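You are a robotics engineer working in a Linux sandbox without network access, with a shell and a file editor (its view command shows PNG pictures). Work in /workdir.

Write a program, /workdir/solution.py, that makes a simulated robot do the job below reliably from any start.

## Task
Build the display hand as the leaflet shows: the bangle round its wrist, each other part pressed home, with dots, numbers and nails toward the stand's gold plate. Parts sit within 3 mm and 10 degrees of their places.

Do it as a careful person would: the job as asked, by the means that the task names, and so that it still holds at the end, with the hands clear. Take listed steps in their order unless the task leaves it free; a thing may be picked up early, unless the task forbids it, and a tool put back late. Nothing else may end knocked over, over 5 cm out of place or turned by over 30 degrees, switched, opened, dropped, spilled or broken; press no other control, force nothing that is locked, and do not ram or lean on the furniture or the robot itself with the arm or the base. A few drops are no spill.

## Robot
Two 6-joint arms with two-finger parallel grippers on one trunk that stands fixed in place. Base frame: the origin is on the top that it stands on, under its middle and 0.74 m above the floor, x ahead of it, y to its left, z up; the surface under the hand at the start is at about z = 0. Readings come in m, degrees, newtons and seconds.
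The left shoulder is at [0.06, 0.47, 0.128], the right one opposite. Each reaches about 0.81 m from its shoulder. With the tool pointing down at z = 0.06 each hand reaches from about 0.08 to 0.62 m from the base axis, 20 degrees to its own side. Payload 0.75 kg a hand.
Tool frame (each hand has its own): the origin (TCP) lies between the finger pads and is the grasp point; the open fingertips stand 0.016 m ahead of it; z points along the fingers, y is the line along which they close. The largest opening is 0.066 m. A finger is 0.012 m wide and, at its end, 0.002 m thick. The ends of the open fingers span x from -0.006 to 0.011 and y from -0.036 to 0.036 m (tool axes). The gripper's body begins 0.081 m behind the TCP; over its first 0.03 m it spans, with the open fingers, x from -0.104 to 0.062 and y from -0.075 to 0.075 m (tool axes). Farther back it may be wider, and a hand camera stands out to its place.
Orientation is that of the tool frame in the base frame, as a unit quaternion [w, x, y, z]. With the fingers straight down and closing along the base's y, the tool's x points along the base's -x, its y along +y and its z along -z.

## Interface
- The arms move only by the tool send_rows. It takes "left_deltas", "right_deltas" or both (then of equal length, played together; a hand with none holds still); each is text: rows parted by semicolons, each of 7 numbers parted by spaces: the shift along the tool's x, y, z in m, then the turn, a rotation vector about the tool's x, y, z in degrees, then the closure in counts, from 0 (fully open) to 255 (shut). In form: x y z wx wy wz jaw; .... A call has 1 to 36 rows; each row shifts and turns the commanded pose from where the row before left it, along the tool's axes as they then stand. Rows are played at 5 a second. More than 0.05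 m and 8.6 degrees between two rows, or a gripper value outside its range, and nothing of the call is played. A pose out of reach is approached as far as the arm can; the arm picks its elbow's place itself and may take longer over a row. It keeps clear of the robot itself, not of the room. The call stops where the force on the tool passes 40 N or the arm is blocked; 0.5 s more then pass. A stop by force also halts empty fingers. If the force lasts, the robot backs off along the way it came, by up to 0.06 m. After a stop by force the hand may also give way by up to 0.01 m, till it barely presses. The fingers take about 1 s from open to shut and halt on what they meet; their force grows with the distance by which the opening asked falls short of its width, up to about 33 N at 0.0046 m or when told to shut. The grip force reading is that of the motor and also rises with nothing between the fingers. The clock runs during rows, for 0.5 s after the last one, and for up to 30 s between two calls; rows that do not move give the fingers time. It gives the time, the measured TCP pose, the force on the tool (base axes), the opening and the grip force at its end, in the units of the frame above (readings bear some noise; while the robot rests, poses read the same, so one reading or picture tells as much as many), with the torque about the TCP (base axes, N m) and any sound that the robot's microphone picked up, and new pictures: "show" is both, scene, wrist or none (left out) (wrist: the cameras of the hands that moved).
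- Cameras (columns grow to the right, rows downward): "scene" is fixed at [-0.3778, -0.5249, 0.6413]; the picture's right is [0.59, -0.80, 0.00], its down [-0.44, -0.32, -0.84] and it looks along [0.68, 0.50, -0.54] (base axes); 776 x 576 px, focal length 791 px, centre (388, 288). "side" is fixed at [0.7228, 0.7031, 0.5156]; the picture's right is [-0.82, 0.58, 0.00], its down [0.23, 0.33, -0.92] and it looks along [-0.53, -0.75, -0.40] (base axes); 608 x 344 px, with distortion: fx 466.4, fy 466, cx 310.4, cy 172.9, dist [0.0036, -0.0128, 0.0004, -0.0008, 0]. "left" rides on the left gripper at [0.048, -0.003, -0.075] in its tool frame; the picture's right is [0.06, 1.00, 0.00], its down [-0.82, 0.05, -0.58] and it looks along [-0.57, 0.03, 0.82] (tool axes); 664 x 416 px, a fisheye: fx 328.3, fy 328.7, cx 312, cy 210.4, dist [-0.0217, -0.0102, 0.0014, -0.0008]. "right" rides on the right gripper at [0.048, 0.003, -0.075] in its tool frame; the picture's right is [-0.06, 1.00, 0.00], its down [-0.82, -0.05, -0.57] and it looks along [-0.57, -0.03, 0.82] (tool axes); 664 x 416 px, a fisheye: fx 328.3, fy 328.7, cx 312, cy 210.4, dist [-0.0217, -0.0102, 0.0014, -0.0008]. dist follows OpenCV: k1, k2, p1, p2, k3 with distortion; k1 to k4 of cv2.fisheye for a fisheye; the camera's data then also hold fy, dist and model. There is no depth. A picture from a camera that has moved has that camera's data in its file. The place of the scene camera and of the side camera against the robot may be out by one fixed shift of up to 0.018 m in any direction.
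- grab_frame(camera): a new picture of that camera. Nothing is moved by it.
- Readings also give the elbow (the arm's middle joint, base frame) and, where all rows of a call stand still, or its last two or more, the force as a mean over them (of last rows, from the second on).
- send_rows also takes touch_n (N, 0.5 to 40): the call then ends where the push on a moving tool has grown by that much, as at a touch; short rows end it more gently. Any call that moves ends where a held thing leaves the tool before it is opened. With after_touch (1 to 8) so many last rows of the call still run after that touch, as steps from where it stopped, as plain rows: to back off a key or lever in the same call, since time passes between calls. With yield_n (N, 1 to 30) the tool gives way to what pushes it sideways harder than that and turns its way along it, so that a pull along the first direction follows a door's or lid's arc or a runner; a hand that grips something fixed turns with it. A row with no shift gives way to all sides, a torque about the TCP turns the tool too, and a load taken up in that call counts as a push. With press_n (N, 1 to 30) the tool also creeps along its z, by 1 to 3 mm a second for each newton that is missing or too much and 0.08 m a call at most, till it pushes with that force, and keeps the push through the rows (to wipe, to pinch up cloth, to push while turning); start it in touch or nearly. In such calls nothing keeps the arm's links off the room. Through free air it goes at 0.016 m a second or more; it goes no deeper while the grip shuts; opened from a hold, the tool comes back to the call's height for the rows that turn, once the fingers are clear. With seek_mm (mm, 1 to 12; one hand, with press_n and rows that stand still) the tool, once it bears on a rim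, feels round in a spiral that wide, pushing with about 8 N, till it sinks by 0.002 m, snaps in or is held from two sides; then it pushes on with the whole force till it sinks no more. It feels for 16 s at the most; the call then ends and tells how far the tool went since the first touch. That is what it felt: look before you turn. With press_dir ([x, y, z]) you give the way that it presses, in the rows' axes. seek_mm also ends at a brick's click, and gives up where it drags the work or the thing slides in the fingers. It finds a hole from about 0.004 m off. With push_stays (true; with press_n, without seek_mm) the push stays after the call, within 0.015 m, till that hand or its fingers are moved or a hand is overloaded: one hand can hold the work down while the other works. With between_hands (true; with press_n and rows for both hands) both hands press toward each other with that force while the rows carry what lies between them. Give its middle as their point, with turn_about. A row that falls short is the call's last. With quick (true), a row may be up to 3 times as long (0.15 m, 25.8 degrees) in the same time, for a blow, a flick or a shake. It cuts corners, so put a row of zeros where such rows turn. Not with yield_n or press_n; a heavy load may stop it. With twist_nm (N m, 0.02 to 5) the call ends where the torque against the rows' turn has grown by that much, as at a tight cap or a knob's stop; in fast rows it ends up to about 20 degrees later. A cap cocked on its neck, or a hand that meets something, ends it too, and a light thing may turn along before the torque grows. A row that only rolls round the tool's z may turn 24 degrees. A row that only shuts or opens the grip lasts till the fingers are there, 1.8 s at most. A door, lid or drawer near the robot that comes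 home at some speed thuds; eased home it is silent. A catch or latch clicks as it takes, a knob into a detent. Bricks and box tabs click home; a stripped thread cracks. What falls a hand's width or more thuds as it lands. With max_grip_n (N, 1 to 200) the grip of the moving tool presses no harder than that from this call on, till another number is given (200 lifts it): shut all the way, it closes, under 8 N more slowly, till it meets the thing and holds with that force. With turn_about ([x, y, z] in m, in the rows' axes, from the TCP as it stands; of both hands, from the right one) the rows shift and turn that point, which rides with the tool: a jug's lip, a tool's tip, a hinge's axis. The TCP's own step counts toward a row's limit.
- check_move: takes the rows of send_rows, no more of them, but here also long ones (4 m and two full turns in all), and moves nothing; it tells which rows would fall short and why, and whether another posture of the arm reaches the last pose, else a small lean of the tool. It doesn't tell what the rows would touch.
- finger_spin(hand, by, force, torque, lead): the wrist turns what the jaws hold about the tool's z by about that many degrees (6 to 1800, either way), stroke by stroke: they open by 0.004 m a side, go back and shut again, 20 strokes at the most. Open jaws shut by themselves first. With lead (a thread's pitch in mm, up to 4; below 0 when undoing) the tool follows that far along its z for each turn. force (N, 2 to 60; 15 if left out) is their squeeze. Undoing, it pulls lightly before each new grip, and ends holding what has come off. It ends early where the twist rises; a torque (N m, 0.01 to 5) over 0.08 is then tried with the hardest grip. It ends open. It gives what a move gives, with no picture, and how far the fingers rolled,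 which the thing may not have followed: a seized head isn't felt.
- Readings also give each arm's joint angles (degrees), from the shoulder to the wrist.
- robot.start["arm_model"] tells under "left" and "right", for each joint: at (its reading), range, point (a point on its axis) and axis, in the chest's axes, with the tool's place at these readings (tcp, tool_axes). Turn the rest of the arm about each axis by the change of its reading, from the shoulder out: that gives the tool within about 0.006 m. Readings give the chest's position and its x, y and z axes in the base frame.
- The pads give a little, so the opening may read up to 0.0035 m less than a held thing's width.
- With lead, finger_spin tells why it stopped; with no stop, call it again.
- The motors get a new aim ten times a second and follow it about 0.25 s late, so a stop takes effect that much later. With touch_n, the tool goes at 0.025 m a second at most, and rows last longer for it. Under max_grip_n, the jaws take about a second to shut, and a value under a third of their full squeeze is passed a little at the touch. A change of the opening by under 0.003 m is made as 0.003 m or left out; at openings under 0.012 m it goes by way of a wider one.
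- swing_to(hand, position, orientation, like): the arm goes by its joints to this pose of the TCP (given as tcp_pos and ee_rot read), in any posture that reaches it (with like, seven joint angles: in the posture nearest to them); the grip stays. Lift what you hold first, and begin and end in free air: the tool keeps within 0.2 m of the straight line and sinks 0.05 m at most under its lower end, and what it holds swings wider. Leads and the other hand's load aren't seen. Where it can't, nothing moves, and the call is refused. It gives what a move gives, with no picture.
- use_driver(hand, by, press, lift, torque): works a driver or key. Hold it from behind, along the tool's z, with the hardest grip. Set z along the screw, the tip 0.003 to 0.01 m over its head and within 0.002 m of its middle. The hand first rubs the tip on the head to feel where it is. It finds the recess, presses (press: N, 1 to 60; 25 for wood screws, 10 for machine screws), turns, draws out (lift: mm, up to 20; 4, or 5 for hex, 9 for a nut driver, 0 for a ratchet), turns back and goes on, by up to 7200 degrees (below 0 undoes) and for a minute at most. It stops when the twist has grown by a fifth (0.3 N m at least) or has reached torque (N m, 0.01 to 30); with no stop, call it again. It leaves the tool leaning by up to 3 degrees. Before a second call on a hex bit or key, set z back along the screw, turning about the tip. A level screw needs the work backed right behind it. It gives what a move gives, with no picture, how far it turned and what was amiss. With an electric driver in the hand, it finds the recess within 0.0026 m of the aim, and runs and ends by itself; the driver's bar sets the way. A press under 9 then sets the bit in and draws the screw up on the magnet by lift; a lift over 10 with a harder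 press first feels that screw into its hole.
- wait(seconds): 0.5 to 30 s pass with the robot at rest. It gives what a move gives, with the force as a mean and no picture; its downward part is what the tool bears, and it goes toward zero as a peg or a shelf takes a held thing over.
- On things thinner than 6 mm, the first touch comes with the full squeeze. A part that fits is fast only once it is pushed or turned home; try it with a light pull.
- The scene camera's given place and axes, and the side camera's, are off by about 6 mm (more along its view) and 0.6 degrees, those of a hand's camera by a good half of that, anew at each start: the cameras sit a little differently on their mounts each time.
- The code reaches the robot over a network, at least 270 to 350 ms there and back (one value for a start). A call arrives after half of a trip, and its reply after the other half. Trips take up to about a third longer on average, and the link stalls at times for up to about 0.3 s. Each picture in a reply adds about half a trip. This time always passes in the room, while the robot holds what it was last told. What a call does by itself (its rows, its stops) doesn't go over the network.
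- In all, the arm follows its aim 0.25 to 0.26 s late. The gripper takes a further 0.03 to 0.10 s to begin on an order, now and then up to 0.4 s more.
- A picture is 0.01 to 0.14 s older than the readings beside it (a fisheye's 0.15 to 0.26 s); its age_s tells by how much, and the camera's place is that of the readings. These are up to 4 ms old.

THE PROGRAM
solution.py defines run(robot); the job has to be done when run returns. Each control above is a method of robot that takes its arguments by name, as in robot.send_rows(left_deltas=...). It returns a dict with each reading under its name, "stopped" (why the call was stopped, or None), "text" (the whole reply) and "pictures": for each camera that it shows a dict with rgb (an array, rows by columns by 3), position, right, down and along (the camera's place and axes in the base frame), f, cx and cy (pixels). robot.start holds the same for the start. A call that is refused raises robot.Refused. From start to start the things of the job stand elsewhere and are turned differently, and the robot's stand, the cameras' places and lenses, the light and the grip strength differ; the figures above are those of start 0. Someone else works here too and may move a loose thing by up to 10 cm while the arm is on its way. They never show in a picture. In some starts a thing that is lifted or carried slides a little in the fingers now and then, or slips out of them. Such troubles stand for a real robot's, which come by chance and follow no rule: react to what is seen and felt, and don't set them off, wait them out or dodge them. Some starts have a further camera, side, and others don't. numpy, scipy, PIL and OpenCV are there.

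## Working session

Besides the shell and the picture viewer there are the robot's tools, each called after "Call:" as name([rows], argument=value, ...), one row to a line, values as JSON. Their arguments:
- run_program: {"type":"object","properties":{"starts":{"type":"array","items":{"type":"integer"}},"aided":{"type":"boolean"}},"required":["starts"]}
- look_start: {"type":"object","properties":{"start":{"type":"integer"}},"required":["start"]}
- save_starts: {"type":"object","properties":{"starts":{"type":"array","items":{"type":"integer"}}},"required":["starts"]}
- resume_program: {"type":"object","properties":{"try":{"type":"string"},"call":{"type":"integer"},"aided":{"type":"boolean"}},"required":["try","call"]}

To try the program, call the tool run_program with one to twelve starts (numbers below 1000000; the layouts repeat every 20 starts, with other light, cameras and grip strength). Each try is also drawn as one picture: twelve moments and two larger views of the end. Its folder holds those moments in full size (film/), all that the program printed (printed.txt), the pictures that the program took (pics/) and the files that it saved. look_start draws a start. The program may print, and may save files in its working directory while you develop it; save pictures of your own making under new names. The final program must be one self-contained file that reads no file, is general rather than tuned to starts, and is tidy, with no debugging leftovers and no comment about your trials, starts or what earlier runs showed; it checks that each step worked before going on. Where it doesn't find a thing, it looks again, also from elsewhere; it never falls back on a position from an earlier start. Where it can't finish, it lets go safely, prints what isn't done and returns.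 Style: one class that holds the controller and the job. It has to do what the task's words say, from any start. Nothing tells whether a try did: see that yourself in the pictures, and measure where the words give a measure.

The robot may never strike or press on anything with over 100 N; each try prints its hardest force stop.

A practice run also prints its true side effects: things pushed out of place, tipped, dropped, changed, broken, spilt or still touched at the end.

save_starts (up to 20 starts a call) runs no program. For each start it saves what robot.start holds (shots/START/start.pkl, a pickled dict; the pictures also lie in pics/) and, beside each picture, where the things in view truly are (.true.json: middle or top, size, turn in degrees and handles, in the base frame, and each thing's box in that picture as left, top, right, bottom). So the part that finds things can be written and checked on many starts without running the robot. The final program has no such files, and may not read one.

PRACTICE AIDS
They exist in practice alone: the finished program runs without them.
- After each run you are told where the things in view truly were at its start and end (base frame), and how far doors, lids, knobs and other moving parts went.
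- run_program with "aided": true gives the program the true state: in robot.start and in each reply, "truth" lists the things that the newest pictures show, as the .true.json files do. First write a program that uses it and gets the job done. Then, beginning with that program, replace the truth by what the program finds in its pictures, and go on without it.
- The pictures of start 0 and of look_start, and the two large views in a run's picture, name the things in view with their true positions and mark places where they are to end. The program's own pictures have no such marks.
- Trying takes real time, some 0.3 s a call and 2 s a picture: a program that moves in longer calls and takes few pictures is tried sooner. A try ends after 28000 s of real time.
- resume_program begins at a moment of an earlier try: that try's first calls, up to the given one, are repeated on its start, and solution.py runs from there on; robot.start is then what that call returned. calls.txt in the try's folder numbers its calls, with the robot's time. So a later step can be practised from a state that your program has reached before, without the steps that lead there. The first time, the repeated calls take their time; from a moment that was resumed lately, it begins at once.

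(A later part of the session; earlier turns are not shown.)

```bash
cd /workdir && cat src/c_vision.py src/d_misc.py
```

```text
# ---------------------------------------------------------------- pictures

def view_of(picture):
    rgb = cv2.GaussianBlur(picture["rgb"].astype(np.float32), (0, 0), 0.7)
    red, green, blue = np.moveaxis(rgb, 2, 0)
    light = 0.3 * red + 0.5 * green + 0.2 * blue
    tones = np.dstack([light, (red - blue) / (light + 15), (red - 2 * green + blue) / (light + 15)])
    soft = cv2.GaussianBlur(tones, (0, 0), 2)
    scale = np.dstack([2 / (soft[..., 0] + 25), np.full(light.shape + (2,), 2.0)]).astype(np.float32)
    return Record(
        rgb=rgb, tones=tones, slopes=[np.gradient(soft, axis=axis) * scale for axis in (1, 0)],
        focal=np.array([picture["f"], picture["fy"]]), bend=np.array(picture["dist"][:4]),
        centre=np.array([picture["cx"], picture["cy"]]), size=np.array(light.shape[::-1]),
        hidden=np.zeros(light.shape, np.uint8))


def project(view, points):
    """Fisheye pixels of points in the camera's frame."""
    aside = np.maximum(np.hypot(points[..., 0], points[..., 1]), 1e-9)
    angle = np.arctan2(aside, points[..., 2])
    bent = angle * np.polyval(np.r_[view.bend[::-1], 1], np.minimum(angle ** 2, 2))
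    return points[..., :2] * (bent / aside)[..., None] * view.focal + view.centre


def rays_of(view, pixels):
    flat = (np.asarray(pixels, float) - view.centre) / view.focal
    angle = bent = np.maximum(np.linalg.norm(flat, axis=-1, keepdims=True), 1e-9)
    for _ in range(8):
        angle = bent / np.polyval(np.r_[view.bend[::-1], 1], angle ** 2)
    return np.concatenate([flat * np.sin(angle) / bent, np.cos(angle)], -1)


def lookup(image, pixels):
    return cv2.remap(image, np.asarray(pixels, np.float32), None, cv2.INTER_LINEAR,
                     borderMode=cv2.BORDER_REPLICATE)


def in_sight(view, pixels):
    column, row = np.moveaxis(np.clip(pixels.round().astype(int), 0, view.size - 1), -1, 0)
    return (np.all((pixels > 3) & (pixels < view.size - 4), -1) & (view.hidden[row, column] == 0)
            & (np.linalg.norm(pixels - view.centre, axis=-1) < 330))


def behind(hull, eye, points):
    """Which points a convex body hides from the eye."""
    length = np.linalg.norm(points - eye, axis=1)
    rays = (points - eye) / length[:, None]
    toward = hull.middle - eye
    hidden = np.zeros(len(points), bool)
    near = toward @ toward - (rays @ toward) ** 2 < (hull.radius + MM) ** 2
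    if near.any():
        rate = rays[near] @ hull.planes[:, :3].T
        at = (0.4 * MM - hull.planes @ np.r_[eye, 1]) / np.where(rate == 0, 1e-9, rate)
        enter, leave = np.where(rate < 0, at, -1).max(1), np.where(rate >= 0, at, 9).min(1)
        hidden[near] = (enter < leave) & (enter < length[near] - 2 * MM) & (leave > 0)
    return hidden


def unhidden(shape, pose, others, points, piece=None):
    """Which points of a shape are hidden neither by its other pieces nor by other shapes."""
    clear = np.ones(len(points), bool)
    for other, place in [(shape, pose)] + others:
        back = inverse(place)
        local = apply(back @ pose, points)
        for number, hull in other.hulls.items():
            own = (piece == number) if other is shape else False
            clear &= ~behind(hull, back[:3, 3], local) | own
    return clear


def outline(view, shape, pose, others, gap=3.0):
    """Points along those edges of a shape that the camera sees, a gap of pixels apart."""
    sight = inverse(pose)[:3, 3] - shape.start
    one, other = (np.sum(normal * sight, 1) >= 0 for normal in (shape.one, shape.other))
    cue = np.where(one != other, shape.outline, UNSEEN)
    cue = np.where((cue == UNSEEN) & (one | other), shape.crease, cue)
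    edge = np.flatnonzero(cue != UNSEEN)
    ends = project(view, apply(pose, [shape.start[edge], shape.end[edge]]))
    length = np.minimum(np.linalg.norm(ends[1] - ends[0], axis=1), 400)
    marks = np.arange(gap / 2, length.sum(), gap)
    index = np.searchsorted(length.cumsum(), marks)
    edge, share = edge[index], (length.cumsum()[index] - marks) / length[index]
    along = shape.end[edge] - shape.start[edge]
    points = shape.end[edge] - share[:, None] * along
    keep = in_sight(view, project(view, apply(pose, points)))
    keep[keep] = unhidden(shape, pose, others, points[keep], shape.piece[edge[keep]])
    out = shape.out[edge]
    crease = (one & other)[edge] & np.any(shape.one != shape.other, 1)[edge]
    out[crease] = shape.one[edge[crease]] * (1, 1, 0)
    return Record(points=points[keep], along=along[keep], out=out[keep], cue=cue[edge[keep]])


def drawn(view, edges, pose):
    """The edge points' pixels, their outward normals and their motion with a step of the pose."""
    points = apply(pose, edges.points)
    pixels = project(view, points)
    rates = np.stack([project(view, points + 1e-5 * axis) - pixels for axis in pose[:3, :3].T], -1)
    rates /= 1e-5
    normals = unit(np.einsum("nij,nj->ni", rates, edges.along))[:, ::-1] * (1, -1)
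    normals *= np.where(np.einsum("ni,nij,nj->n", normals, rates, edges.out) < 0, -1, 1)[:, None]
    return pixels, normals, np.concatenate([rates, np.cross(edges.points[:, None], rates)], -1)


def contrast(change, cue):
    """How well changes of tone (points by tries by 3) agree with each point's cue."""
    size = np.sqrt(np.square(change) @ np.array([1, 1, 3], np.float32))
    return CUES[cue, :1] * size + np.einsum("nmk,nk->nm", change, CUES[cue, 1:])


def nearest_edges(view, pixels, normals, cue, reach):
    """For each point: how far along its normal the likeliest edge lies, and how clear that is."""
    steps = np.arange(-reach - 3, reach + 3.1, 0.5)
    line = pixels[:, None] + normals[:, None] * steps[:, None]
    tones = sum(lookup(view.tones, line + k * normals[:, None, ::-1] * (1, -1)) for k in (-1, 0, 1)) / 3
    change = 2 * gaussian_filter1d(tones, 1.5, axis=1, order=1)
    change[..., 0] /= uniform_filter1d(tones[..., 0], 9, axis=1) + 25
    fit = contrast(change, cue)
    before, here, after = fit[:, :-2], fit[:, 1:-1], fit[:, 2:]
    steps = steps[1:-1]
    peaks = (here >= before) & (here > after) & (here > 0) & (np.abs(steps) <= reach)
    score = np.sqrt(here * peaks) * np.exp(-0.5 * (steps / (0.8 * reach)) ** 2)
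    best = np.arange(len(pixels)), score.argmax(1)
    bow = np.minimum(before + after - 2 * here, -1e-9)[best]
    offsets = steps[best[1]] + 0.5 * np.clip(0.5 * (before - after)[best] / bow, -1, 1)
    return offsets, np.clip((here[best] - 0.012) / 0.04, 0, 1) * peaks[best]


def rough_fit(view, edges, pose, prior, spread):
    """The pose near this one whose outline lies best on edges, by a narrowing random search."""
    pixels, normals, rates = drawn(view, edges, pose)
    metric = np.einsum("nij,nik->jk", rates, rates) / len(pixels)
    stiffness = np.linalg.inv(spread)
    random = np.random.default_rng(0)
    best = np.zeros((1, 6))
    for width in (60, 10, 5, 2.5):
        root = np.linalg.cholesky(np.linalg.inv(stiffness / 1.5 + metric / width ** 2))
        tries = np.r_[best, best[random.integers(len(best), size=400)]
                      + random.normal(size=(400, 6)) @ root.T]
        spots = (pixels[:, None] + np.swapaxes(rates @ tries.T, 1, 2)).astype(np.float32)
        change = sum(lookup(slope, spots) * part[:, None, None].astype(np.float32)
                     for slope, part in zip(view.slopes, normals.T))
        score = np.tanh(np.maximum(contrast(change, edges.cue), 0) / 0.05).mean(0)
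        away = tries + step_to(prior, pose)
        best = tries[np.argsort(0.004 * np.sum(away @ stiffness * away, 1) - score)[:16]]
    return moved(pose, best[0])


def fine_fit(view, edges, pose, prior, spread, reaches):
    """Pulls the outline onto the edges. It may also lie a little outside or inside them all round."""
    stiffness = np.linalg.inv(spread)
    swell = 0.0
    for reach in reaches:
        pixels, normals, rates = drawn(view, edges, pose)
        offsets, clear = nearest_edges(view, pixels + swell * normals, normals, edges.cue, reach)
        slope = np.c_[np.einsum("ni,nij->nj", normals, rates), np.ones(len(pixels))]
        offsets, step = offsets + swell, np.r_[np.zeros(6), swell]
        for scale in (reach, reach / 2, reach / 3):
            miss = offsets - slope @ step
            weight = clear / (1 + (miss / max(scale, 0.8)) ** 2) ** 2
            info, pull = (slope.T * weight) @ slope, (slope.T * weight) @ offsets
            info[6, 6] += 1 / 0.3 ** 2
            held = np.r_[stiffness @ step_to(prior, pose), 0]
            step = np.linalg.solve(info + np.pad(stiffness, (0, 1)), pull - held)
        fit = Record(
            at=pose, pose=moved(pose, step[:6]), count=len(pixels),
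            info=info[:6, :6] - np.outer(info[6, :6], info[6, :6]) / info[6, 6],
            pull=pull[:6] - info[6, :6] * pull[6] / info[6, 6],
            quality=np.mean(np.minimum(2 * clear, 1) * np.exp(-0.5 * (offsets - slope @ step) ** 2)))
        pose, swell = fit.pose, step[6]
    return fit


def match(view, shape, prior, spread, others):
    """Fits a shape's pose in the camera's frame to the picture; None if too little of it shows."""
    pose = prior
    edges = outline(view, shape, pose, others, 5.0)
    if len(edges.cue) < 8:
        return None
    rates = drawn(view, edges, pose)[2]
    if np.einsum("nij,jk,nik->n", rates, spread, rates).mean() > 3 ** 2:
        few = slice(None, None, len(edges.cue) // 80 + 1)
        edges = Record(**{key: value[few] for key, value in vars(edges).items()})
        pose = rough_fit(view, edges, pose, prior, spread)
    for reaches in ((5, 4), (3, 2, 2)):
        edges = outline(view, shape, pose, others)
        if len(edges.cue) < 12:
            return None
        fit = fine_fit(view, edges, pose, prior, spread, reaches)
        pose = fit.pose
    return fit


# ---------------------------------------------------------------- readings and distances

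def tool_reading(reply, hand):
    turn = Rotation.from_quat(np.roll(reply[hand + "_ee_rot"], -1))
    return frame(reply[hand + "_tcp_pos"], turn.as_rotvec())


def camera_reading(picture):
    return from_axes([picture[key] for key in ("right", "down", "along")], picture["position"])


def clearance(pose, bulk, cloud):
    """The least distance of convex bodies at a pose from a cloud of points and from the trays."""
    least = 0.05
    for hull, place in bulk:
        place = pose @ place
        near = cloud[np.sum((cloud - apply(place, hull.middle)) ** 2, 1) < (hull.radius + least) ** 2]
        if len(near):
            depth = apply(inverse(place), near) @ hull.planes[:, :3].T + hull.planes[:, 3]
            least = min(least, depth.max(1).min())
        least = min(least, apply(place, hull.corners)[:, 2].min() - FLOOR)
    return least
```

```bash
cd /workdir && cat src/e_core.py
```

```text
# ---------------------------------------------------------------- the job

FLOOR = 4 * MM
ROOM = 15 * MM
WOBBLE = doubt(0.4, 0.4, 0.4, 0.15, 0.15, 0.15)
SHAPE_ERROR = doubt(0.15, 0.15, 0.2, 0.25, 0.25, 0.4)
GAP = 5 * MM
# The jaws' play on each side before the grip and after it, and the first straight lift.
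SPARE = {"wrist": (7 * MM, 3 * MM), "bangle": (3.5 * MM, 2.2 * MM), "palm": (7 * MM, 4 * MM),
         "finger": (6 * MM, 2.5 * MM), "nail": (6 * MM, 2.5 * MM)}
LIFT = {"wrist": 16 * MM, "bangle": 16 * MM, "palm": 16 * MM, "finger": 18 * MM, "nail": 16 * MM}
UP = np.array([0.0, 0.0, 1.0])
U = np.array([MM] * 3 + [DEG] * 3)  #dbg
TRUNK = np.concatenate([oval(z, radius, x=x, corners=16) for z, radius, x in (
    (20, 47, 0), (50, 47, 0), (80, 40, 0), (110, 30, -5), (150, 25, -15), (190, 25, -25))]) * MM


class Setback(Exception):
    """A step did not work out."""


class Builder:
    def __init__(self, robot):
        self.robot = robot
        self.parts = part_list()
        self.arms = {}
        self.nodes = {}
        self.cov = np.zeros((0, 0))
        self.built = []
        for hand in ("left", "right"):
            self.set_up(hand, robot.start)

    def set_up(self, hand, start):
        chain = chain_of(start, hand)
        arm = self.arms[hand] = Record(
            chain=chain, joints=chain.rest, bias=np.zeros(6), anchored=False, load=None,
            rising=LAG_RISING.copy(), falling=LAG_FALLING.copy(), opening=OPENING,
            mount=inverse(tool_reading(start, hand)) @ camera_reading(start["pictures"][hand]))
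        self.place(hand + " base", None, chain.shoulder, doubt(4, 4, 2, 0.5, 0.5, 0.5))
        self.place(hand + " joints", hand + " base", None, np.diag(JOINT_ERROR ** 2))
        self.place(hand + " tool", hand + " joints", np.eye(4), WOBBLE)
        self.place(hand + " camera", hand + " tool", arm.mount, doubt(3.5, 3.5, 3.5, 0.5, 0.5, 0.5))
        self.place(hand + " jaws", hand + " tool", frame((1.05 * MM, 0.15 * MM, -0.27 * MM)),
                   doubt(0.4, 0.4, 0.4, 0.25, 0.25, 0.25))
        self.take_in(hand, start)

    # ------------------------------------------------------------ where things are

    def place(self, name, parent, pose, spread):
        """Enters a frame afresh, with its pose on its parent and the doubt about that."""
        if name not in self.nodes:
            self.nodes[name] = Record(slot=slice(len(self.cov), len(self.cov) + 6))
            self.cov = np.pad(self.cov, (0, 6))
        node = self.nodes[name]
        node.parent, node.pose = parent, pose
        self.cov[node.slot] = self.cov[:, node.slot] = 0
        self.cov[node.slot, node.slot] = spread

    def loosen(self, name, spread):
        slot = self.nodes[name].slot
        self.cov[slot, slot] += spread

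    def trace(self, name):
        """A frame's pose in the room, and its steps for each unknown of the filter."""
        if name is None:
            return np.eye(4), np.zeros((6, len(self.cov)))
        node = self.nodes[name]
        pose, own = node.pose, np.eye(6)
        if pose is None:
            arm = self.arms[name.split()[0]]
            pose, own = forward(arm.chain, arm.joints + arm.bias)
        above, rates = self.trace(node.parent)
        rates = adjoint(inverse(pose)) @ rates
        rates[:, node.slot] += own
        return above @ pose, rates

    def between(self, origin, name):
        """The same as seen from another frame."""
        (start, start_rates), (end, end_rates) = self.trace(origin), self.trace(name)
        pose = inverse(start) @ end
        return pose, end_rates - adjoint(inverse(pose)) @ start_rates

    def pose(self, name, origin=None):
        return self.between(origin, name)[0]

    def hang(self, name, parent):
        """Lets a frame ride on another one from now on."""
        node = self.nodes[name]
        change = np.eye(len(self.cov))
        node.pose, change[node.slot] = self.between(parent, name)
        node.parent = parent
        self.cov = change @ self.cov @ change.T

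    def fuse(self, origin, name, fit, error=SHAPE_ERROR):
        """Takes in a measurement of one frame's pose as seen from another."""
        done = np.zeros(len(self.cov))
        for _ in range(2):
            pose, rates = self.between(origin, name)
            spread = rates @ self.cov @ rates.T + error
            gain = self.cov @ rates.T @ np.linalg.inv(np.eye(6) + fit.info @ spread)
            change = gain @ (fit.pull + fit.info @ (step_to(pose, fit.at) + rates @ done)) - done
            done += change
            for key, node in self.nodes.items():
                if node.pose is None:
                    self.arms[key.split()[0]].bias += change[node.slot]
                else:
                    node.pose = moved(node.pose, change[node.slot])
        self.cov -= gain @ fit.info @ rates @ self.cov
        self.cov = (self.cov + self.cov.T) / 2

    def known(self):
        return [name for name in self.parts if name in self.nodes]

    # ------------------------------------------------------------ looking

    def photograph(self, hand):
        arm = self.arms[hand]
        picture = self.robot.grab_frame(camera=hand)["pictures"][hand]
        self.stand_at(hand, camera_reading(picture) @ inverse(arm.mount))
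        view = view_of(picture)
        view.hand, view.camera = hand, hand + " camera"
        self.dbg_view(view, picture)  #dbg
        if arm.load is None:
            self.see(view, hand + " jaws", jaw_edges(arm.width), [])
        jaws = self.pose(hand + " jaws", view.camera)
        for side in (1, -1):
            corners = project(view, apply(jaws, jaw_shadow(arm.width, side)))
            cv2.fillPoly(view.hidden, [corners.round().astype(np.int32)], 1)
        return view

    def in_the_way(self, view, name):
        return [(self.parts[other].shape, self.pose(other, view.camera))
                for other in self.known() if other != name]

    def see(self, view, name, shape=None, others=None):
        """Matches one thing where it is expected. True: found, False: not there, None: out of sight."""
        pose, rates = self.between(view.camera, name)
        fit = match(view, shape or self.parts[name].shape, pose,
                    rates @ self.cov @ rates.T + SHAPE_ERROR,
                    self.in_the_way(view, name) if others is None else others)
        self.dbg_fit(view, name, shape, pose, fit, others)  #dbg
        if fit is None:
            return None
        if fit.quality > 0.5:
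            self.fuse(view.camera, name, fit)
        return fit.quality > 0.5

    def look(self, hand, names):
        view = self.photograph(hand)
        return {name: self.see(view, name) for name in names}

    # ------------------------------------------------------------ moving

    def stand_at(self, hand, tool):
        """Notes the arm's pose. Part of its error is new after a move, the more the longer that was."""
        arm, node = self.arms[hand], self.nodes[hand + " tool"]
        joints = backward(arm.chain, inverse(arm.chain.shoulder) @ tool, arm.joints)
        if joints is None:
            return
        kept = np.exp(-np.linalg.norm(joints - getattr(arm, "before", joints)))
        node.pose = moved(np.eye(4), kept * step_to(np.eye(4), node.pose))
        self.cov[node.slot] *= kept
        self.cov[:, node.slot] *= kept
        self.cov[node.slot, node.slot] += (1 - kept ** 2) * WOBBLE
        arm.joints = arm.before = joints

    def take_in(self, hand, reply):
        arm = self.arms[hand]
        arm.joints = np.array(reply[hand + "_joint angles"])[JOINTS] * DEG
        arm.width = reply[hand + "_width"]
        arm.force = np.array(reply[hand + "_wrist_force"])
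        self.stand_at(hand, tool_reading(reply, hand))
        if reply["stopped"] or not arm.anchored:
            arm.asked, arm.anchored = arm.joints, False

    def jaws_at(self, hand, joints):
        arm = self.arms[hand]
        base, tool, jaws = (self.nodes[f"{hand} {key}"].pose for key in ("base", "tool", "jaws"))
        return base @ forward(arm.chain, joints + arm.bias)[0] @ tool @ jaws

    def joints_for(self, hand, pose, seed=None):
        """The readings at which the jaws truly stand at a pose; None if that is out of reach."""
        arm = self.arms[hand]
        base, tool, jaws = (self.nodes[f"{hand} {key}"].pose for key in ("base", "tool", "jaws"))
        joints = backward(arm.chain, inverse(base) @ pose @ inverse(tool @ jaws),
                          None if seed is None else seed + arm.bias)
        return None if joints is None else joints - arm.bias

    def reaches(self, hand, pose, seed=None):
        joints = self.joints_for(hand, pose, seed)
        return joints if allowed(self.arms[hand].chain, joints) else None

    def swing(self, hand, joints):
        """Goes to joint angles by the robot's own path; after that the command is known exactly."""
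        arm = self.arms[hand]
        asked = joints + (arm.rising + arm.falling) / 2
        tool = arm.chain.shoulder @ forward(arm.chain, asked)[0]
        reply = self.robot.swing_to(
            hand=hand, position=tool[:3, 3].tolist(), like=np.insert(asked / DEG, 2, 0).tolist(),
            orientation=np.roll(Rotation.from_matrix(tool[:3, :3]).as_quat(), 1).tolist())
        arm.asked, arm.anchored = asked, True
        self.take_in(hand, reply)

    def send(self, hand, commands, **options):
        """Plays joint commands as rows, with the jaws at the arm's opening."""
        arm = self.arms[hand]
        count = int(np.clip(round(255 * (1 - arm.opening / OPENING)), 0, 255))
        rows, last = [], forward(arm.chain, arm.asked)[0]
        for command in commands:
            step = step_to(last, forward(arm.chain, command)[0])
            pieces = int(max(np.linalg.norm(step[:3]) / 0.047, np.linalg.norm(step[3:]) / (8.2 * DEG)))
            for joints in np.linspace(arm.asked, command, pieces + 2)[1:]:
                tool = forward(arm.chain, joints)[0]
                step = step_to(last, tool) / [1, 1, 1, DEG, DEG, DEG]
                rows.append(" ".join(f"{value:.6f}" for value in step) + f" {count}")
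                last = tool
            arm.asked = command
        for first in range(0, len(rows), 36):
            reply = self.robot.send_rows(**{hand + "_deltas": "; ".join(rows[first:first + 36])},
                                         **options)
            self.take_in(hand, reply)
            if reply["stopped"]:
                return False
        return True

    def drive(self, hand, path, push=None):
        """Follows a path of joint angles. Each command leads its joint by what friction and weight
        take from it; in free air that lead is learned. A push adds what bends the joints to a force."""
        arm = self.arms[hand]
        lead, last, way = arm.asked - arm.joints, arm.joints, np.zeros(6)
        if push is not None:
            lead = np.clip(lead, arm.falling, arm.rising)
        commands = []
        for joints in path:
            going = np.abs(joints - last) > 0.015 * DEG
            way, last = np.where(going, np.sign(joints - last), way), np.where(going, joints, last)
            lead = np.select([way > 0, way < 0], [arm.rising, arm.falling], lead)
            commands.append(joints + lead)
        if push is not None:
            commands = np.array(commands) + push
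        done = self.send(hand, list(commands) + [commands[-1]])
        if done and push is None:
            lag = arm.asked - arm.joints
            for known, side in ((arm.rising, 1), (arm.falling, -1)):
                known += (way == side) * 0.7 * np.clip(lag - known, -0.7 * DEG, 0.7 * DEG)
        return done

    def eased(self, start, end, pace):
        """Shares of a move from rest to rest, one for each row."""
        step = step_to(start, end)
        rows = 1 + int(1.5 * max(np.linalg.norm(step[:3]) / pace, np.linalg.norm(step[3:]) / (7 * DEG)))
        return (1 - np.cos(np.linspace(0, np.pi, rows + 1)[1:])) / 2

    def line(self, hand, poses, pace=0.012):
        """Joint angles that take the jaws in straight lines through poses."""
        joints, start, path = self.arms[hand].joints, self.pose(hand + " jaws"), []
        for end in poses:
            for share in self.eased(start, end, pace):
                joints = self.joints_for(hand, moved(start, share * step_to(start, end)), joints)
                if joints is None:
                    raise Setback("a move leads out of reach")
                path.append(joints)
            start = end
        return path

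    def go(self, hand, *poses, pace=0.012):
        if not self.drive(hand, self.line(hand, poses, pace)):
            raise Setback("the hand met something")

    def settle(self, hand, name, goal, within, pace=0.012):
        """Brings a frame that rides on the jaws to a pose, and makes up for what it falls short."""
        for _ in range(5):
            self.go(hand, goal @ self.pose(hand + " jaws", name), pace=pace)
            miss = step_to(goal, self.pose(name))
            shift = goal[:3, :3] @ miss[:3]
            self.note('  settle', name, shift / MM, miss[3:] / DEG, 'F', self.arms[hand].force)  #dbg
            if (np.hypot(*shift[:2]) < within and abs(shift[2]) < 1.3 * MM
                    and np.linalg.norm(miss[3:]) < 0.8 * DEG):
                return

    def grip(self, hand, opening):
        arm = self.arms[hand]
        arm.opening = opening
        self.send(hand, [arm.asked])

    # ------------------------------------------------------------ keeping clear

    def obstacles(self, without=None):
        return np.concatenate([TRUNK] + [apply(self.pose(name), self.parts[name].shape.cloud)
                                         for name in self.known() if name != without])

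    def bulk(self, width, name=None, held=None):
        """The convex bodies that move with the jaws, each with its pose on them."""
        bodies = [(hull, np.eye(4)) for hull in gripper_hulls(width)]
        if name:
            shape = self.parts[name].shape
            bodies += [(hull, held) for hull in shape.hulls.values() or [hull_of(shape.cloud)]]
        return bodies

    def way_out(self, hand, pose, bulk, cloud):
        """A pose in free air that the jaws reach from this one in a straight line; None if none."""
        joints = self.reaches(hand, pose)
        least = min(clearance(pose, bulk, cloud) - 0.5 * MM, 3 * MM)
        around = [(np.cos(a), np.sin(a), 0.3) for a in np.arange(12) * np.pi / 6]
        homeward = self.arms[hand].chain.shoulder[:3, 3] - pose[:3, 3]
        for way in [UP, -pose[:3, 2]] + sorted(unit(np.array(around)), key=lambda w: -w @ homeward):
            for distance in np.arange(4, 100, 4) * MM:
                there = shifted(pose, way * distance)
                room = clearance(there, bulk, cloud)
                if room < least or room >= ROOM:
                    break
            if room >= ROOM and joints is not None and self.reaches(hand, there, joints) is not None:
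                return there
        return None

    def travel(self, hand, goal):
        """Moves through free air to a pose of the jaws, round whatever stands between."""
        arm = self.arms[hand]
        if not arm.anchored:
            self.swing(hand, arm.joints)
        held = self.pose(arm.load, hand + " jaws") if arm.load else None
        bulk, cloud = self.bulk(max(arm.width, arm.opening), arm.load, held), self.obstacles(arm.load)
        ends = [(self.pose(hand + " jaws"), arm.joints), (goal, self.reaches(hand, goal))]
        if ends[1][1] is None:
            raise Setback("a place is out of reach")
        least = min([clearance(pose, bulk, cloud) for pose, _ in ends] + [ROOM]) - 2 * MM
        detours = []
        for pose, joints in ends:
            home = unit((arm.chain.shoulder[:3, 3] - pose[:3, 3]) * (1, 1, 0))
            axes = np.array([home, np.cross(UP, home), UP]) * MM
            stops = [self.reaches(hand, shifted(pose, shift @ axes), joints) for shift in np.array([
                (0, 0, 30), (0, 0, 70), (0, 0, 130), (60, 0, 30), (110, 0, 70), (30, 80, 20),
                (30, -80, 20), (100, 100, 30), (100, -100, 30)])]
            detours.append([joints] + [stop for stop in stops if stop is not None])
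        routes = [(arm.joints, first, second, ends[1][1]) for first, second in product(*detours)]
        routes.sort(key=lambda route: np.linalg.norm(np.diff(route, axis=0)[:, :3], axis=1).sum())
        free = {}

        def leg_is_free(leg, start, end, spare):
            key = (leg, start.tobytes(), end.tobytes())
            if key not in free:
                steps = 2 + int(np.abs((end - start) * (1, 1, 1, 0.4, 0.4, 0.2)).max() / (1.2 * DEG))
                free[key] = all(
                    clearance(self.jaws_at(hand, start + share * (end - start)), bulk, cloud)
                    >= least + spare * min(share, 1 - share, 0.25) * 4 for share in np.linspace(0, 1, steps))
            return free[key]

        for route in routes:
            legs = list(zip(route, route[1:]))
            spare = min(15 * MM, np.abs(route[2] - route[1])[:3].max() * 0.03)
            if all(leg_is_free(k, *legs[k], spare * (k == 1)) for k in (0, 2, 1)):
                break
        else:
            raise Setback("no free way")
        path = []
        for start, end in legs:
            if np.any(start != end):
                rows = 2 + int(1.4 * np.abs((end - start) / (5, 6, 7, 8, 8, 8)).max() / DEG)
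                path += [start + (end - start) * (1 - np.cos(a)) / 2
                         for a in np.linspace(0, np.pi, rows + 1)[1:]]
        if not self.drive(hand, path):
            raise Setback("the hand met something")
```

```bash
cd /workdir && cat src/f_job.py src/g_main.py dbg.py
```

```text
    # ------------------------------------------------------------ fitting one part

    def seat(self, name, above=0.0):
        part = self.parts[name]
        return self.pose(part.host) @ part.seat @ frame(UP * above)

    def bend(self, hand, joints, point):
        """What the joint commands must lead by for each newton of push straight down at a point."""
        arm = self.arms[hand]
        tool, rates = forward(arm.chain, joints + arm.bias)
        tool = self.nodes[hand + " base"].pose @ tool
        spot = inverse(tool) @ frame(point)
        return -(adjoint(inverse(spot)) @ rates)[2] / STIFFNESS

    def plan(self, hand, name):
        """Chooses a grasp that reaches the part and its seat and leaves room for the jaws at both."""
        part = self.parts[name]
        wide, loose = (self.bulk(part.width + 2 * spare) for spare in SPARE[part.kind])
        seat, hover = self.seat(name), self.seat(name, part.depth + GAP)
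        now, rest = self.obstacles(), self.obstacles(name)
        after = np.r_[rest, apply(seat, part.shape.cloud)]
        options = []
        for awkward, grasp in grasps_of(part):
            joints = self.reaches(hand, hover @ grasp)
            if joints is None or self.reaches(hand, seat @ grasp, joints) is None:
                continue
            room = min(clearance(seat @ grasp, loose, rest), clearance(hover @ grasp, loose, rest))
            awkward += (np.sum((30 * self.bend(hand, joints, hover[:3, 3]) / (5 * DEG)) ** 2)
                        + max(0, 50 - joints[2] / DEG) ** 2 / 150 + max(0, 5 - room / MM) ** 2 / 4
                        + (joints[5] / (170 * DEG)) ** 2)
            for spin in np.arange(4 if part.kind == "bangle" else 1) * np.pi / 2:
                options += [(awkward, spin, grasp)] * int(room > 0.5 * MM)
        for awkward, spin, grasp in sorted(options, key=lambda option: option[:2]):
            here = self.pose(name) @ upright(0, 0, 0, spin)
            held = self.bulk(part.width, name, inverse(grasp))
            legs = ((here @ grasp, wide, now), (shifted(here, UP * LIFT[part.kind]) @ grasp, held, rest),
                    (hover @ grasp, held, rest), (seat @ grasp, loose, after))
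            if (clearance(here @ grasp, wide, rest) > 1 * MM
                    and all(self.way_out(hand, *leg) is not None for leg in legs)):
                self.spin(name, spin)
                self.note('plan', name, 'cost %.2f' % awkward, 'spin', spin, 'z', grasp[:3, 2], 'y', grasp[:3, 1], 'q', self.reaches(hand, hover @ grasp) / DEG)  #dbg
                return grasp
        raise Setback("no grasp reaches both the part and its seat")

    def spin(self, name, angle):
        node, turn = self.nodes[name], upright(0, 0, 0, angle)
        node.pose = node.pose @ turn
        self.cov[node.slot] = adjoint(inverse(turn)) @ self.cov[node.slot]
        self.cov[:, node.slot] = self.cov[:, node.slot] @ adjoint(inverse(turn)).T

    def outside(self, hand, pose):
        """The way out from a pose for the jaws as they are, with what they hold."""
        arm = self.arms[hand]
        held = self.pose(arm.load, hand + " jaws") if arm.load else None
        width = self.parts[arm.load].width if arm.load else arm.opening
        free = self.way_out(hand, pose, self.bulk(width, arm.load, held), self.obstacles(arm.load))
        return shifted(pose, UP * 30 * MM) if free is None else free

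    def near(self, name, within):
        centre = self.pose(name)[:2, 3]
        return [other for other in self.known()
                if np.linalg.norm(self.pose(other)[:2, 3] - centre) < within]

    def pick(self, hand, name):
        part, arm, jaws = self.parts[name], self.arms[hand], hand + " jaws"
        grasp = self.plan(hand, name)
        arm.opening = part.width + 2 * SPARE[part.kind][0]
        entry = inverse(self.pose(name)) @ self.outside(hand, self.pose(name) @ grasp)
        self.travel(hand, self.pose(name) @ entry)
        if not self.look(hand, self.near(name, 0.15))[name]:
            raise Setback("it is not where it was")
        self.go(hand, self.pose(name) @ entry, self.pose(name) @ shifted(grasp, UP * 2 * MM))
        self.settle(hand, jaws, self.pose(name) @ grasp, 0.8 * MM)
        self.grip(hand, 0.0)
        self.note('gripped', arm.width / MM, 'want', part.width / MM, 'F', arm.force, step_to(grasp, self.pose(jaws, name)) / U)  #dbg
        if not -4.5 * MM < arm.width - part.width < 2.5 * MM:
            raise Setback("the jaws missed it")
        held = self.pose(name, jaws)
        held[1, 3] -= (held @ grasp @ frame(PINCH))[1, 3]
        arm.load = name
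        self.place(name, jaws, held, np.zeros((6, 6)))
        self.loosen_grip(hand, doubt(0.7, 0.3, 0.9, 0.8, 1.2, 1.0))
        lifted = shifted(self.pose(jaws), UP * LIFT[part.kind])
        self.go(hand, lifted, self.outside(hand, lifted))
        self.note('lifted', arm.width / MM, 'F', arm.force)  #dbg

    def loosen_grip(self, hand, spread):
        """Adds doubt about the held part, given along the jaws' axes at their tips."""
        name = self.arms[hand].load
        carry = adjoint(self.pose(hand + " jaws", name) @ frame(PINCH))
        self.loosen(name, carry @ spread @ carry.T)

    def bring(self, hand, name):
        part, jaws = self.parts[name], hand + " jaws"
        entry = self.outside(hand, self.seat(name, part.depth + GAP) @ self.pose(jaws, name))
        entry = inverse(self.pose(part.host)) @ entry @ self.pose(name, jaws)
        self.travel(hand, self.pose(part.host) @ entry @ self.pose(jaws, name))
        self.loosen("stand", doubt(0.5, 0.5, 0, 0, 0, 0.4))
        self.loosen_grip(hand, doubt(0.3, 0.1, 0.3, 0.3, 0.6, 0.3))
        self.look(hand, ["stand"] + self.built + [name])
        self.go(hand, self.pose(part.host) @ entry @ self.pose(jaws, name))
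        self.settle(hand, name, self.seat(name, part.depth + GAP), 1.0 * MM)
        self.look(hand, ["stand"] + self.built + [name])
        self.settle(hand, name, self.seat(name, part.depth + GAP / 2), 0.35 * MM)

    def proud(self, name):
        """How far the held part still stands off its seat."""
        return (inverse(self.seat(name)) @ self.pose(name))[2, 3]

    def press(self, hand, name, above, force):
        arm = self.arms[hand]
        goal = self.seat(name, above)
        path = self.line(hand, [goal @ self.pose(hand + " jaws", name)], 0.004)
        done = self.drive(hand, path, force * self.bend(hand, path[-1], goal[:3, 3]))
        self.note('  press to %.1f with %d' % (above / MM, force), done, step_to(self.seat(name), self.pose(name)) / U, 'F', arm.force, 'w %.1f' % (arm.width / MM), self.dbg_text())  #dbg

    def insert(self, hand, name):
        part = self.parts[name]
        self.press(hand, name, part.depth - 4 * MM, 0)
        for force in (0, 0, 8, 16, 24, 30, 30):
            self.press(hand, name, max(self.proud(name) - 6 * MM, -0.5 * MM), force)
            if force >= 24 and self.proud(name) < 0.5 * MM:
                break
        self.press(hand, name, self.proud(name), 0)

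    def lower(self, hand, name):
        self.settle(hand, name, self.seat(name, 42 * MM), 0.6 * MM)
        self.look(hand, ["stand"] + self.built + [name])
        self.settle(hand, name, self.seat(name, 38 * MM), 0.6 * MM)
        for above in (25, 12, 5, 1):
            self.press(hand, name, above * MM, 0)

    def release(self, hand, name):
        part, arm = self.parts[name], self.arms[hand]
        self.grip(hand, part.width + 2 * SPARE[part.kind][1])
        arm.load = None
        spread = doubt(3, 3, 2, 2, 2, 1) if part.kind == "bangle" else doubt(0.3, 0.3, 1.5, 0.5, 0.5, 1.5)
        self.place(name, part.host, part.seat, spread)
        self.loosen("stand", doubt(1.5, 1.5, 0, 0, 0, 1.5))
        self.built.append(name)
        self.go(hand, self.outside(hand, self.pose(hand + " jaws")))
        self.look(hand, ["stand"] + self.built)
        self.note('seated', name, step_to(self.seat(name), self.pose(name)) / U)  #dbg

    def fit(self, hand, name):
        self.pick(hand, name)
        self.bring(hand, name)
        (self.lower if name == "bangle" else self.insert)(hand, name)
        self.release(hand, name)

    def survey(self, hand):
        side = 1 if hand == "left" else -1
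        self.arms[hand].opening = OPENING
        for x, y, azimuth in ((0.24, 0.22, -20), (0.17, 0.1, -50)):
            self.travel(hand, frame((x, y * side, 0.19)) @ pointing(azimuth * side * DEG, 5 * DEG))
            self.look(hand, self.known())

    def park(self, hand):
        side = 1 if hand == "left" else -1
        self.travel(hand, frame((0.25, 0.31 * side, 0.22)) @ pointing(-30 * side * DEG))

    def build(self):
        self.park("right")
        self.survey("left")
        for name in ("wrist", "bangle", "palm"):
            self.fit("left", name)
        self.park("left")
        self.survey("right")
        for name in list(self.parts)[4:]:
            self.fit("right", name)
        self.park("right")


def run(robot):
    Builder(robot).build()
from prog import *
import prog
TN={'hand stand':'stand','jade bangle':'bangle','wrist piece':'wrist','palm piece':'palm','thumb piece':'thumb','index finger piece':'index','middle finger piece':'middle','ring finger piece':'ring','little finger piece':'little','red nail tip':'thumb nail','pink nail tip':'index nail','gold nail tip':'middle nail','purple nail tip':'ring nail','teal nail tip':'little nail'}
def truth_pose(t):
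    n=TN[t['name']]; off=(0,0.95,0) if n=='stand' else (11.5,0,0) if n=='palm' else (0,0.64,0) if 'nail' in n else (0,0,11) if n in DIGITS else (0,0,0)
    return upright(*t['centre'][:2],t['foot_top_z'][0],t['yaw']*DEG)@frame(np.array(off)*MM)
def truth_poses(log):
    T={}
    for r in log:
        for t in r.get('truth',[]):
            if t['name'] in TN and TN[t['name']] not in T: T[TN[t['name']]]=truth_pose(t)
    return T
def overlay(v,rgb,fits,k=2):
    im=cv2.resize(rgb[:,:,::-1],None,fx=k,fy=k,interpolation=cv2.INTER_CUBIC)
    cs,_=cv2.findContours(v.hidden,cv2.RETR_LIST,cv2.CHAIN_APPROX_NONE)
    cv2.polylines(im,[c*k for c in cs],True,(0,160,160),1)
    for shape,prior,f,others in fits:
        if f is None: continue
        for pose,col in((prior,(0,0,255)),(f.pose,(255,80,0) if f.quality>0.5 else (255,0,255))):
            e=outline(v,shape,pose,others,4.)
            for u in project(v,apply(pose,e.points)) if len(e.cue) else []:
                cv2.circle(im,tuple(np.round(((u+.5)*k-.5)*16).astype(int)),8 if k==1 else 12,col,-1,cv2.LINE_AA,4)
    return im
import pickle,time,traceback,os
np.set_printoptions(precision=1,suppress=True,linewidth=200)
class Tap:
    def __init__(s,robot): s.robot=robot; s.start=robot.start; s.Refused=robot.Refused; s.log=[('start',{},robot.start)]; s.T={}; s.last=robot.start; s.grab(robot.start)
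    def grab(s,r):
        for t in r.get('truth',[]):
            if t['name'] in TN: s.T[TN[t['name']]]=t
        if 'time' in r: s.last=r
    def __getattr__(s,k):
        def f(**a):
            r=getattr(s.robot,k)(**a); s.log.append((k,a,r)); s.grab(r); return r
        return f
class Dbg(Builder):
    def __init__(s,robot,save=True):
        s.shot=None; s.save=save; s.states={}; super().__init__(Tap(robot))
    def note(s,*a):
        s.flush(); print('[%d %.0f]'%(len(s.robot.log)-1,s.robot.last['time']),*a,flush=True)
    def dbg_text(s):
        t=s.robot.last['text'].split('\n'); return [l for l in t if not l.startswith(('time','left','right','chest','stops so far'))] or ''
    def dbg_view(s,view,picture):
        s.flush(); s.shot=(len(s.robot.log)-1,view,picture['rgb'],[],[])
    def dbg_fit(s,view,name,shape,pose,fit,others):
        if fit is None or s.shot is None: return
        s.shot[3].append((shape or s.parts[name].shape,pose,fit,s.in_the_way(view,name) if others is None else others))
        if 'jaws' not in name or fit.quality<0.7: s.shot[4].append('%s %.2f/%d/%.1f'%(name[:3]+'N'*('nail' in name),fit.quality,fit.count,np.linalg.norm(step_to(pose,fit.pose)[:3])/MM))
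    def flush(s):
        if s.shot:
            n,view,rgb,fits,txt=s.shot; s.shot=None; print('[%d] look'%n,' '.join(txt),flush=True)
            if s.save: cv2.imwrite('o%03d.jpg'%n,overlay(view,rgb,fits))
    def aid(s):
        for n in s.parts:
            if n in s.robot.T and n not in s.nodes: s.place(n,None,truth_pose(s.robot.T[n]),doubt(2,2,0.3,0.15,0.15,0.7))
    def photograph(s,hand):
        v=super().photograph(hand); s.aid(); return v
    def look(s,hand,names):
        v=s.photograph(hand); return {n:s.see(v,n) for n in names}
    def fit(s,hand,name):
        s.note('=====',name); super().fit(hand,name)
        t=s.robot.T.get(name); h=s.robot.T['stand']
        if t:
            st=truth_pose(h); goal=st@s.pose(s.parts[name].host,'stand')@s.parts[name].seat
            s.note('TRUTH',name,step_to(goal,truth_pose(t))/U,'tilt',t['tilt'],'stand',h['centre'],h['yaw'])
def dev_run(robot,cls=Dbg):
    b=cls(robot)
    try: b.aid(); b.build()
    except Exception: b.flush(); traceback.print_exc(file=__import__('sys').stdout)
    finally: b.flush(); pickle.dump(b.robot.log,open('log.pkl','wb'))
```

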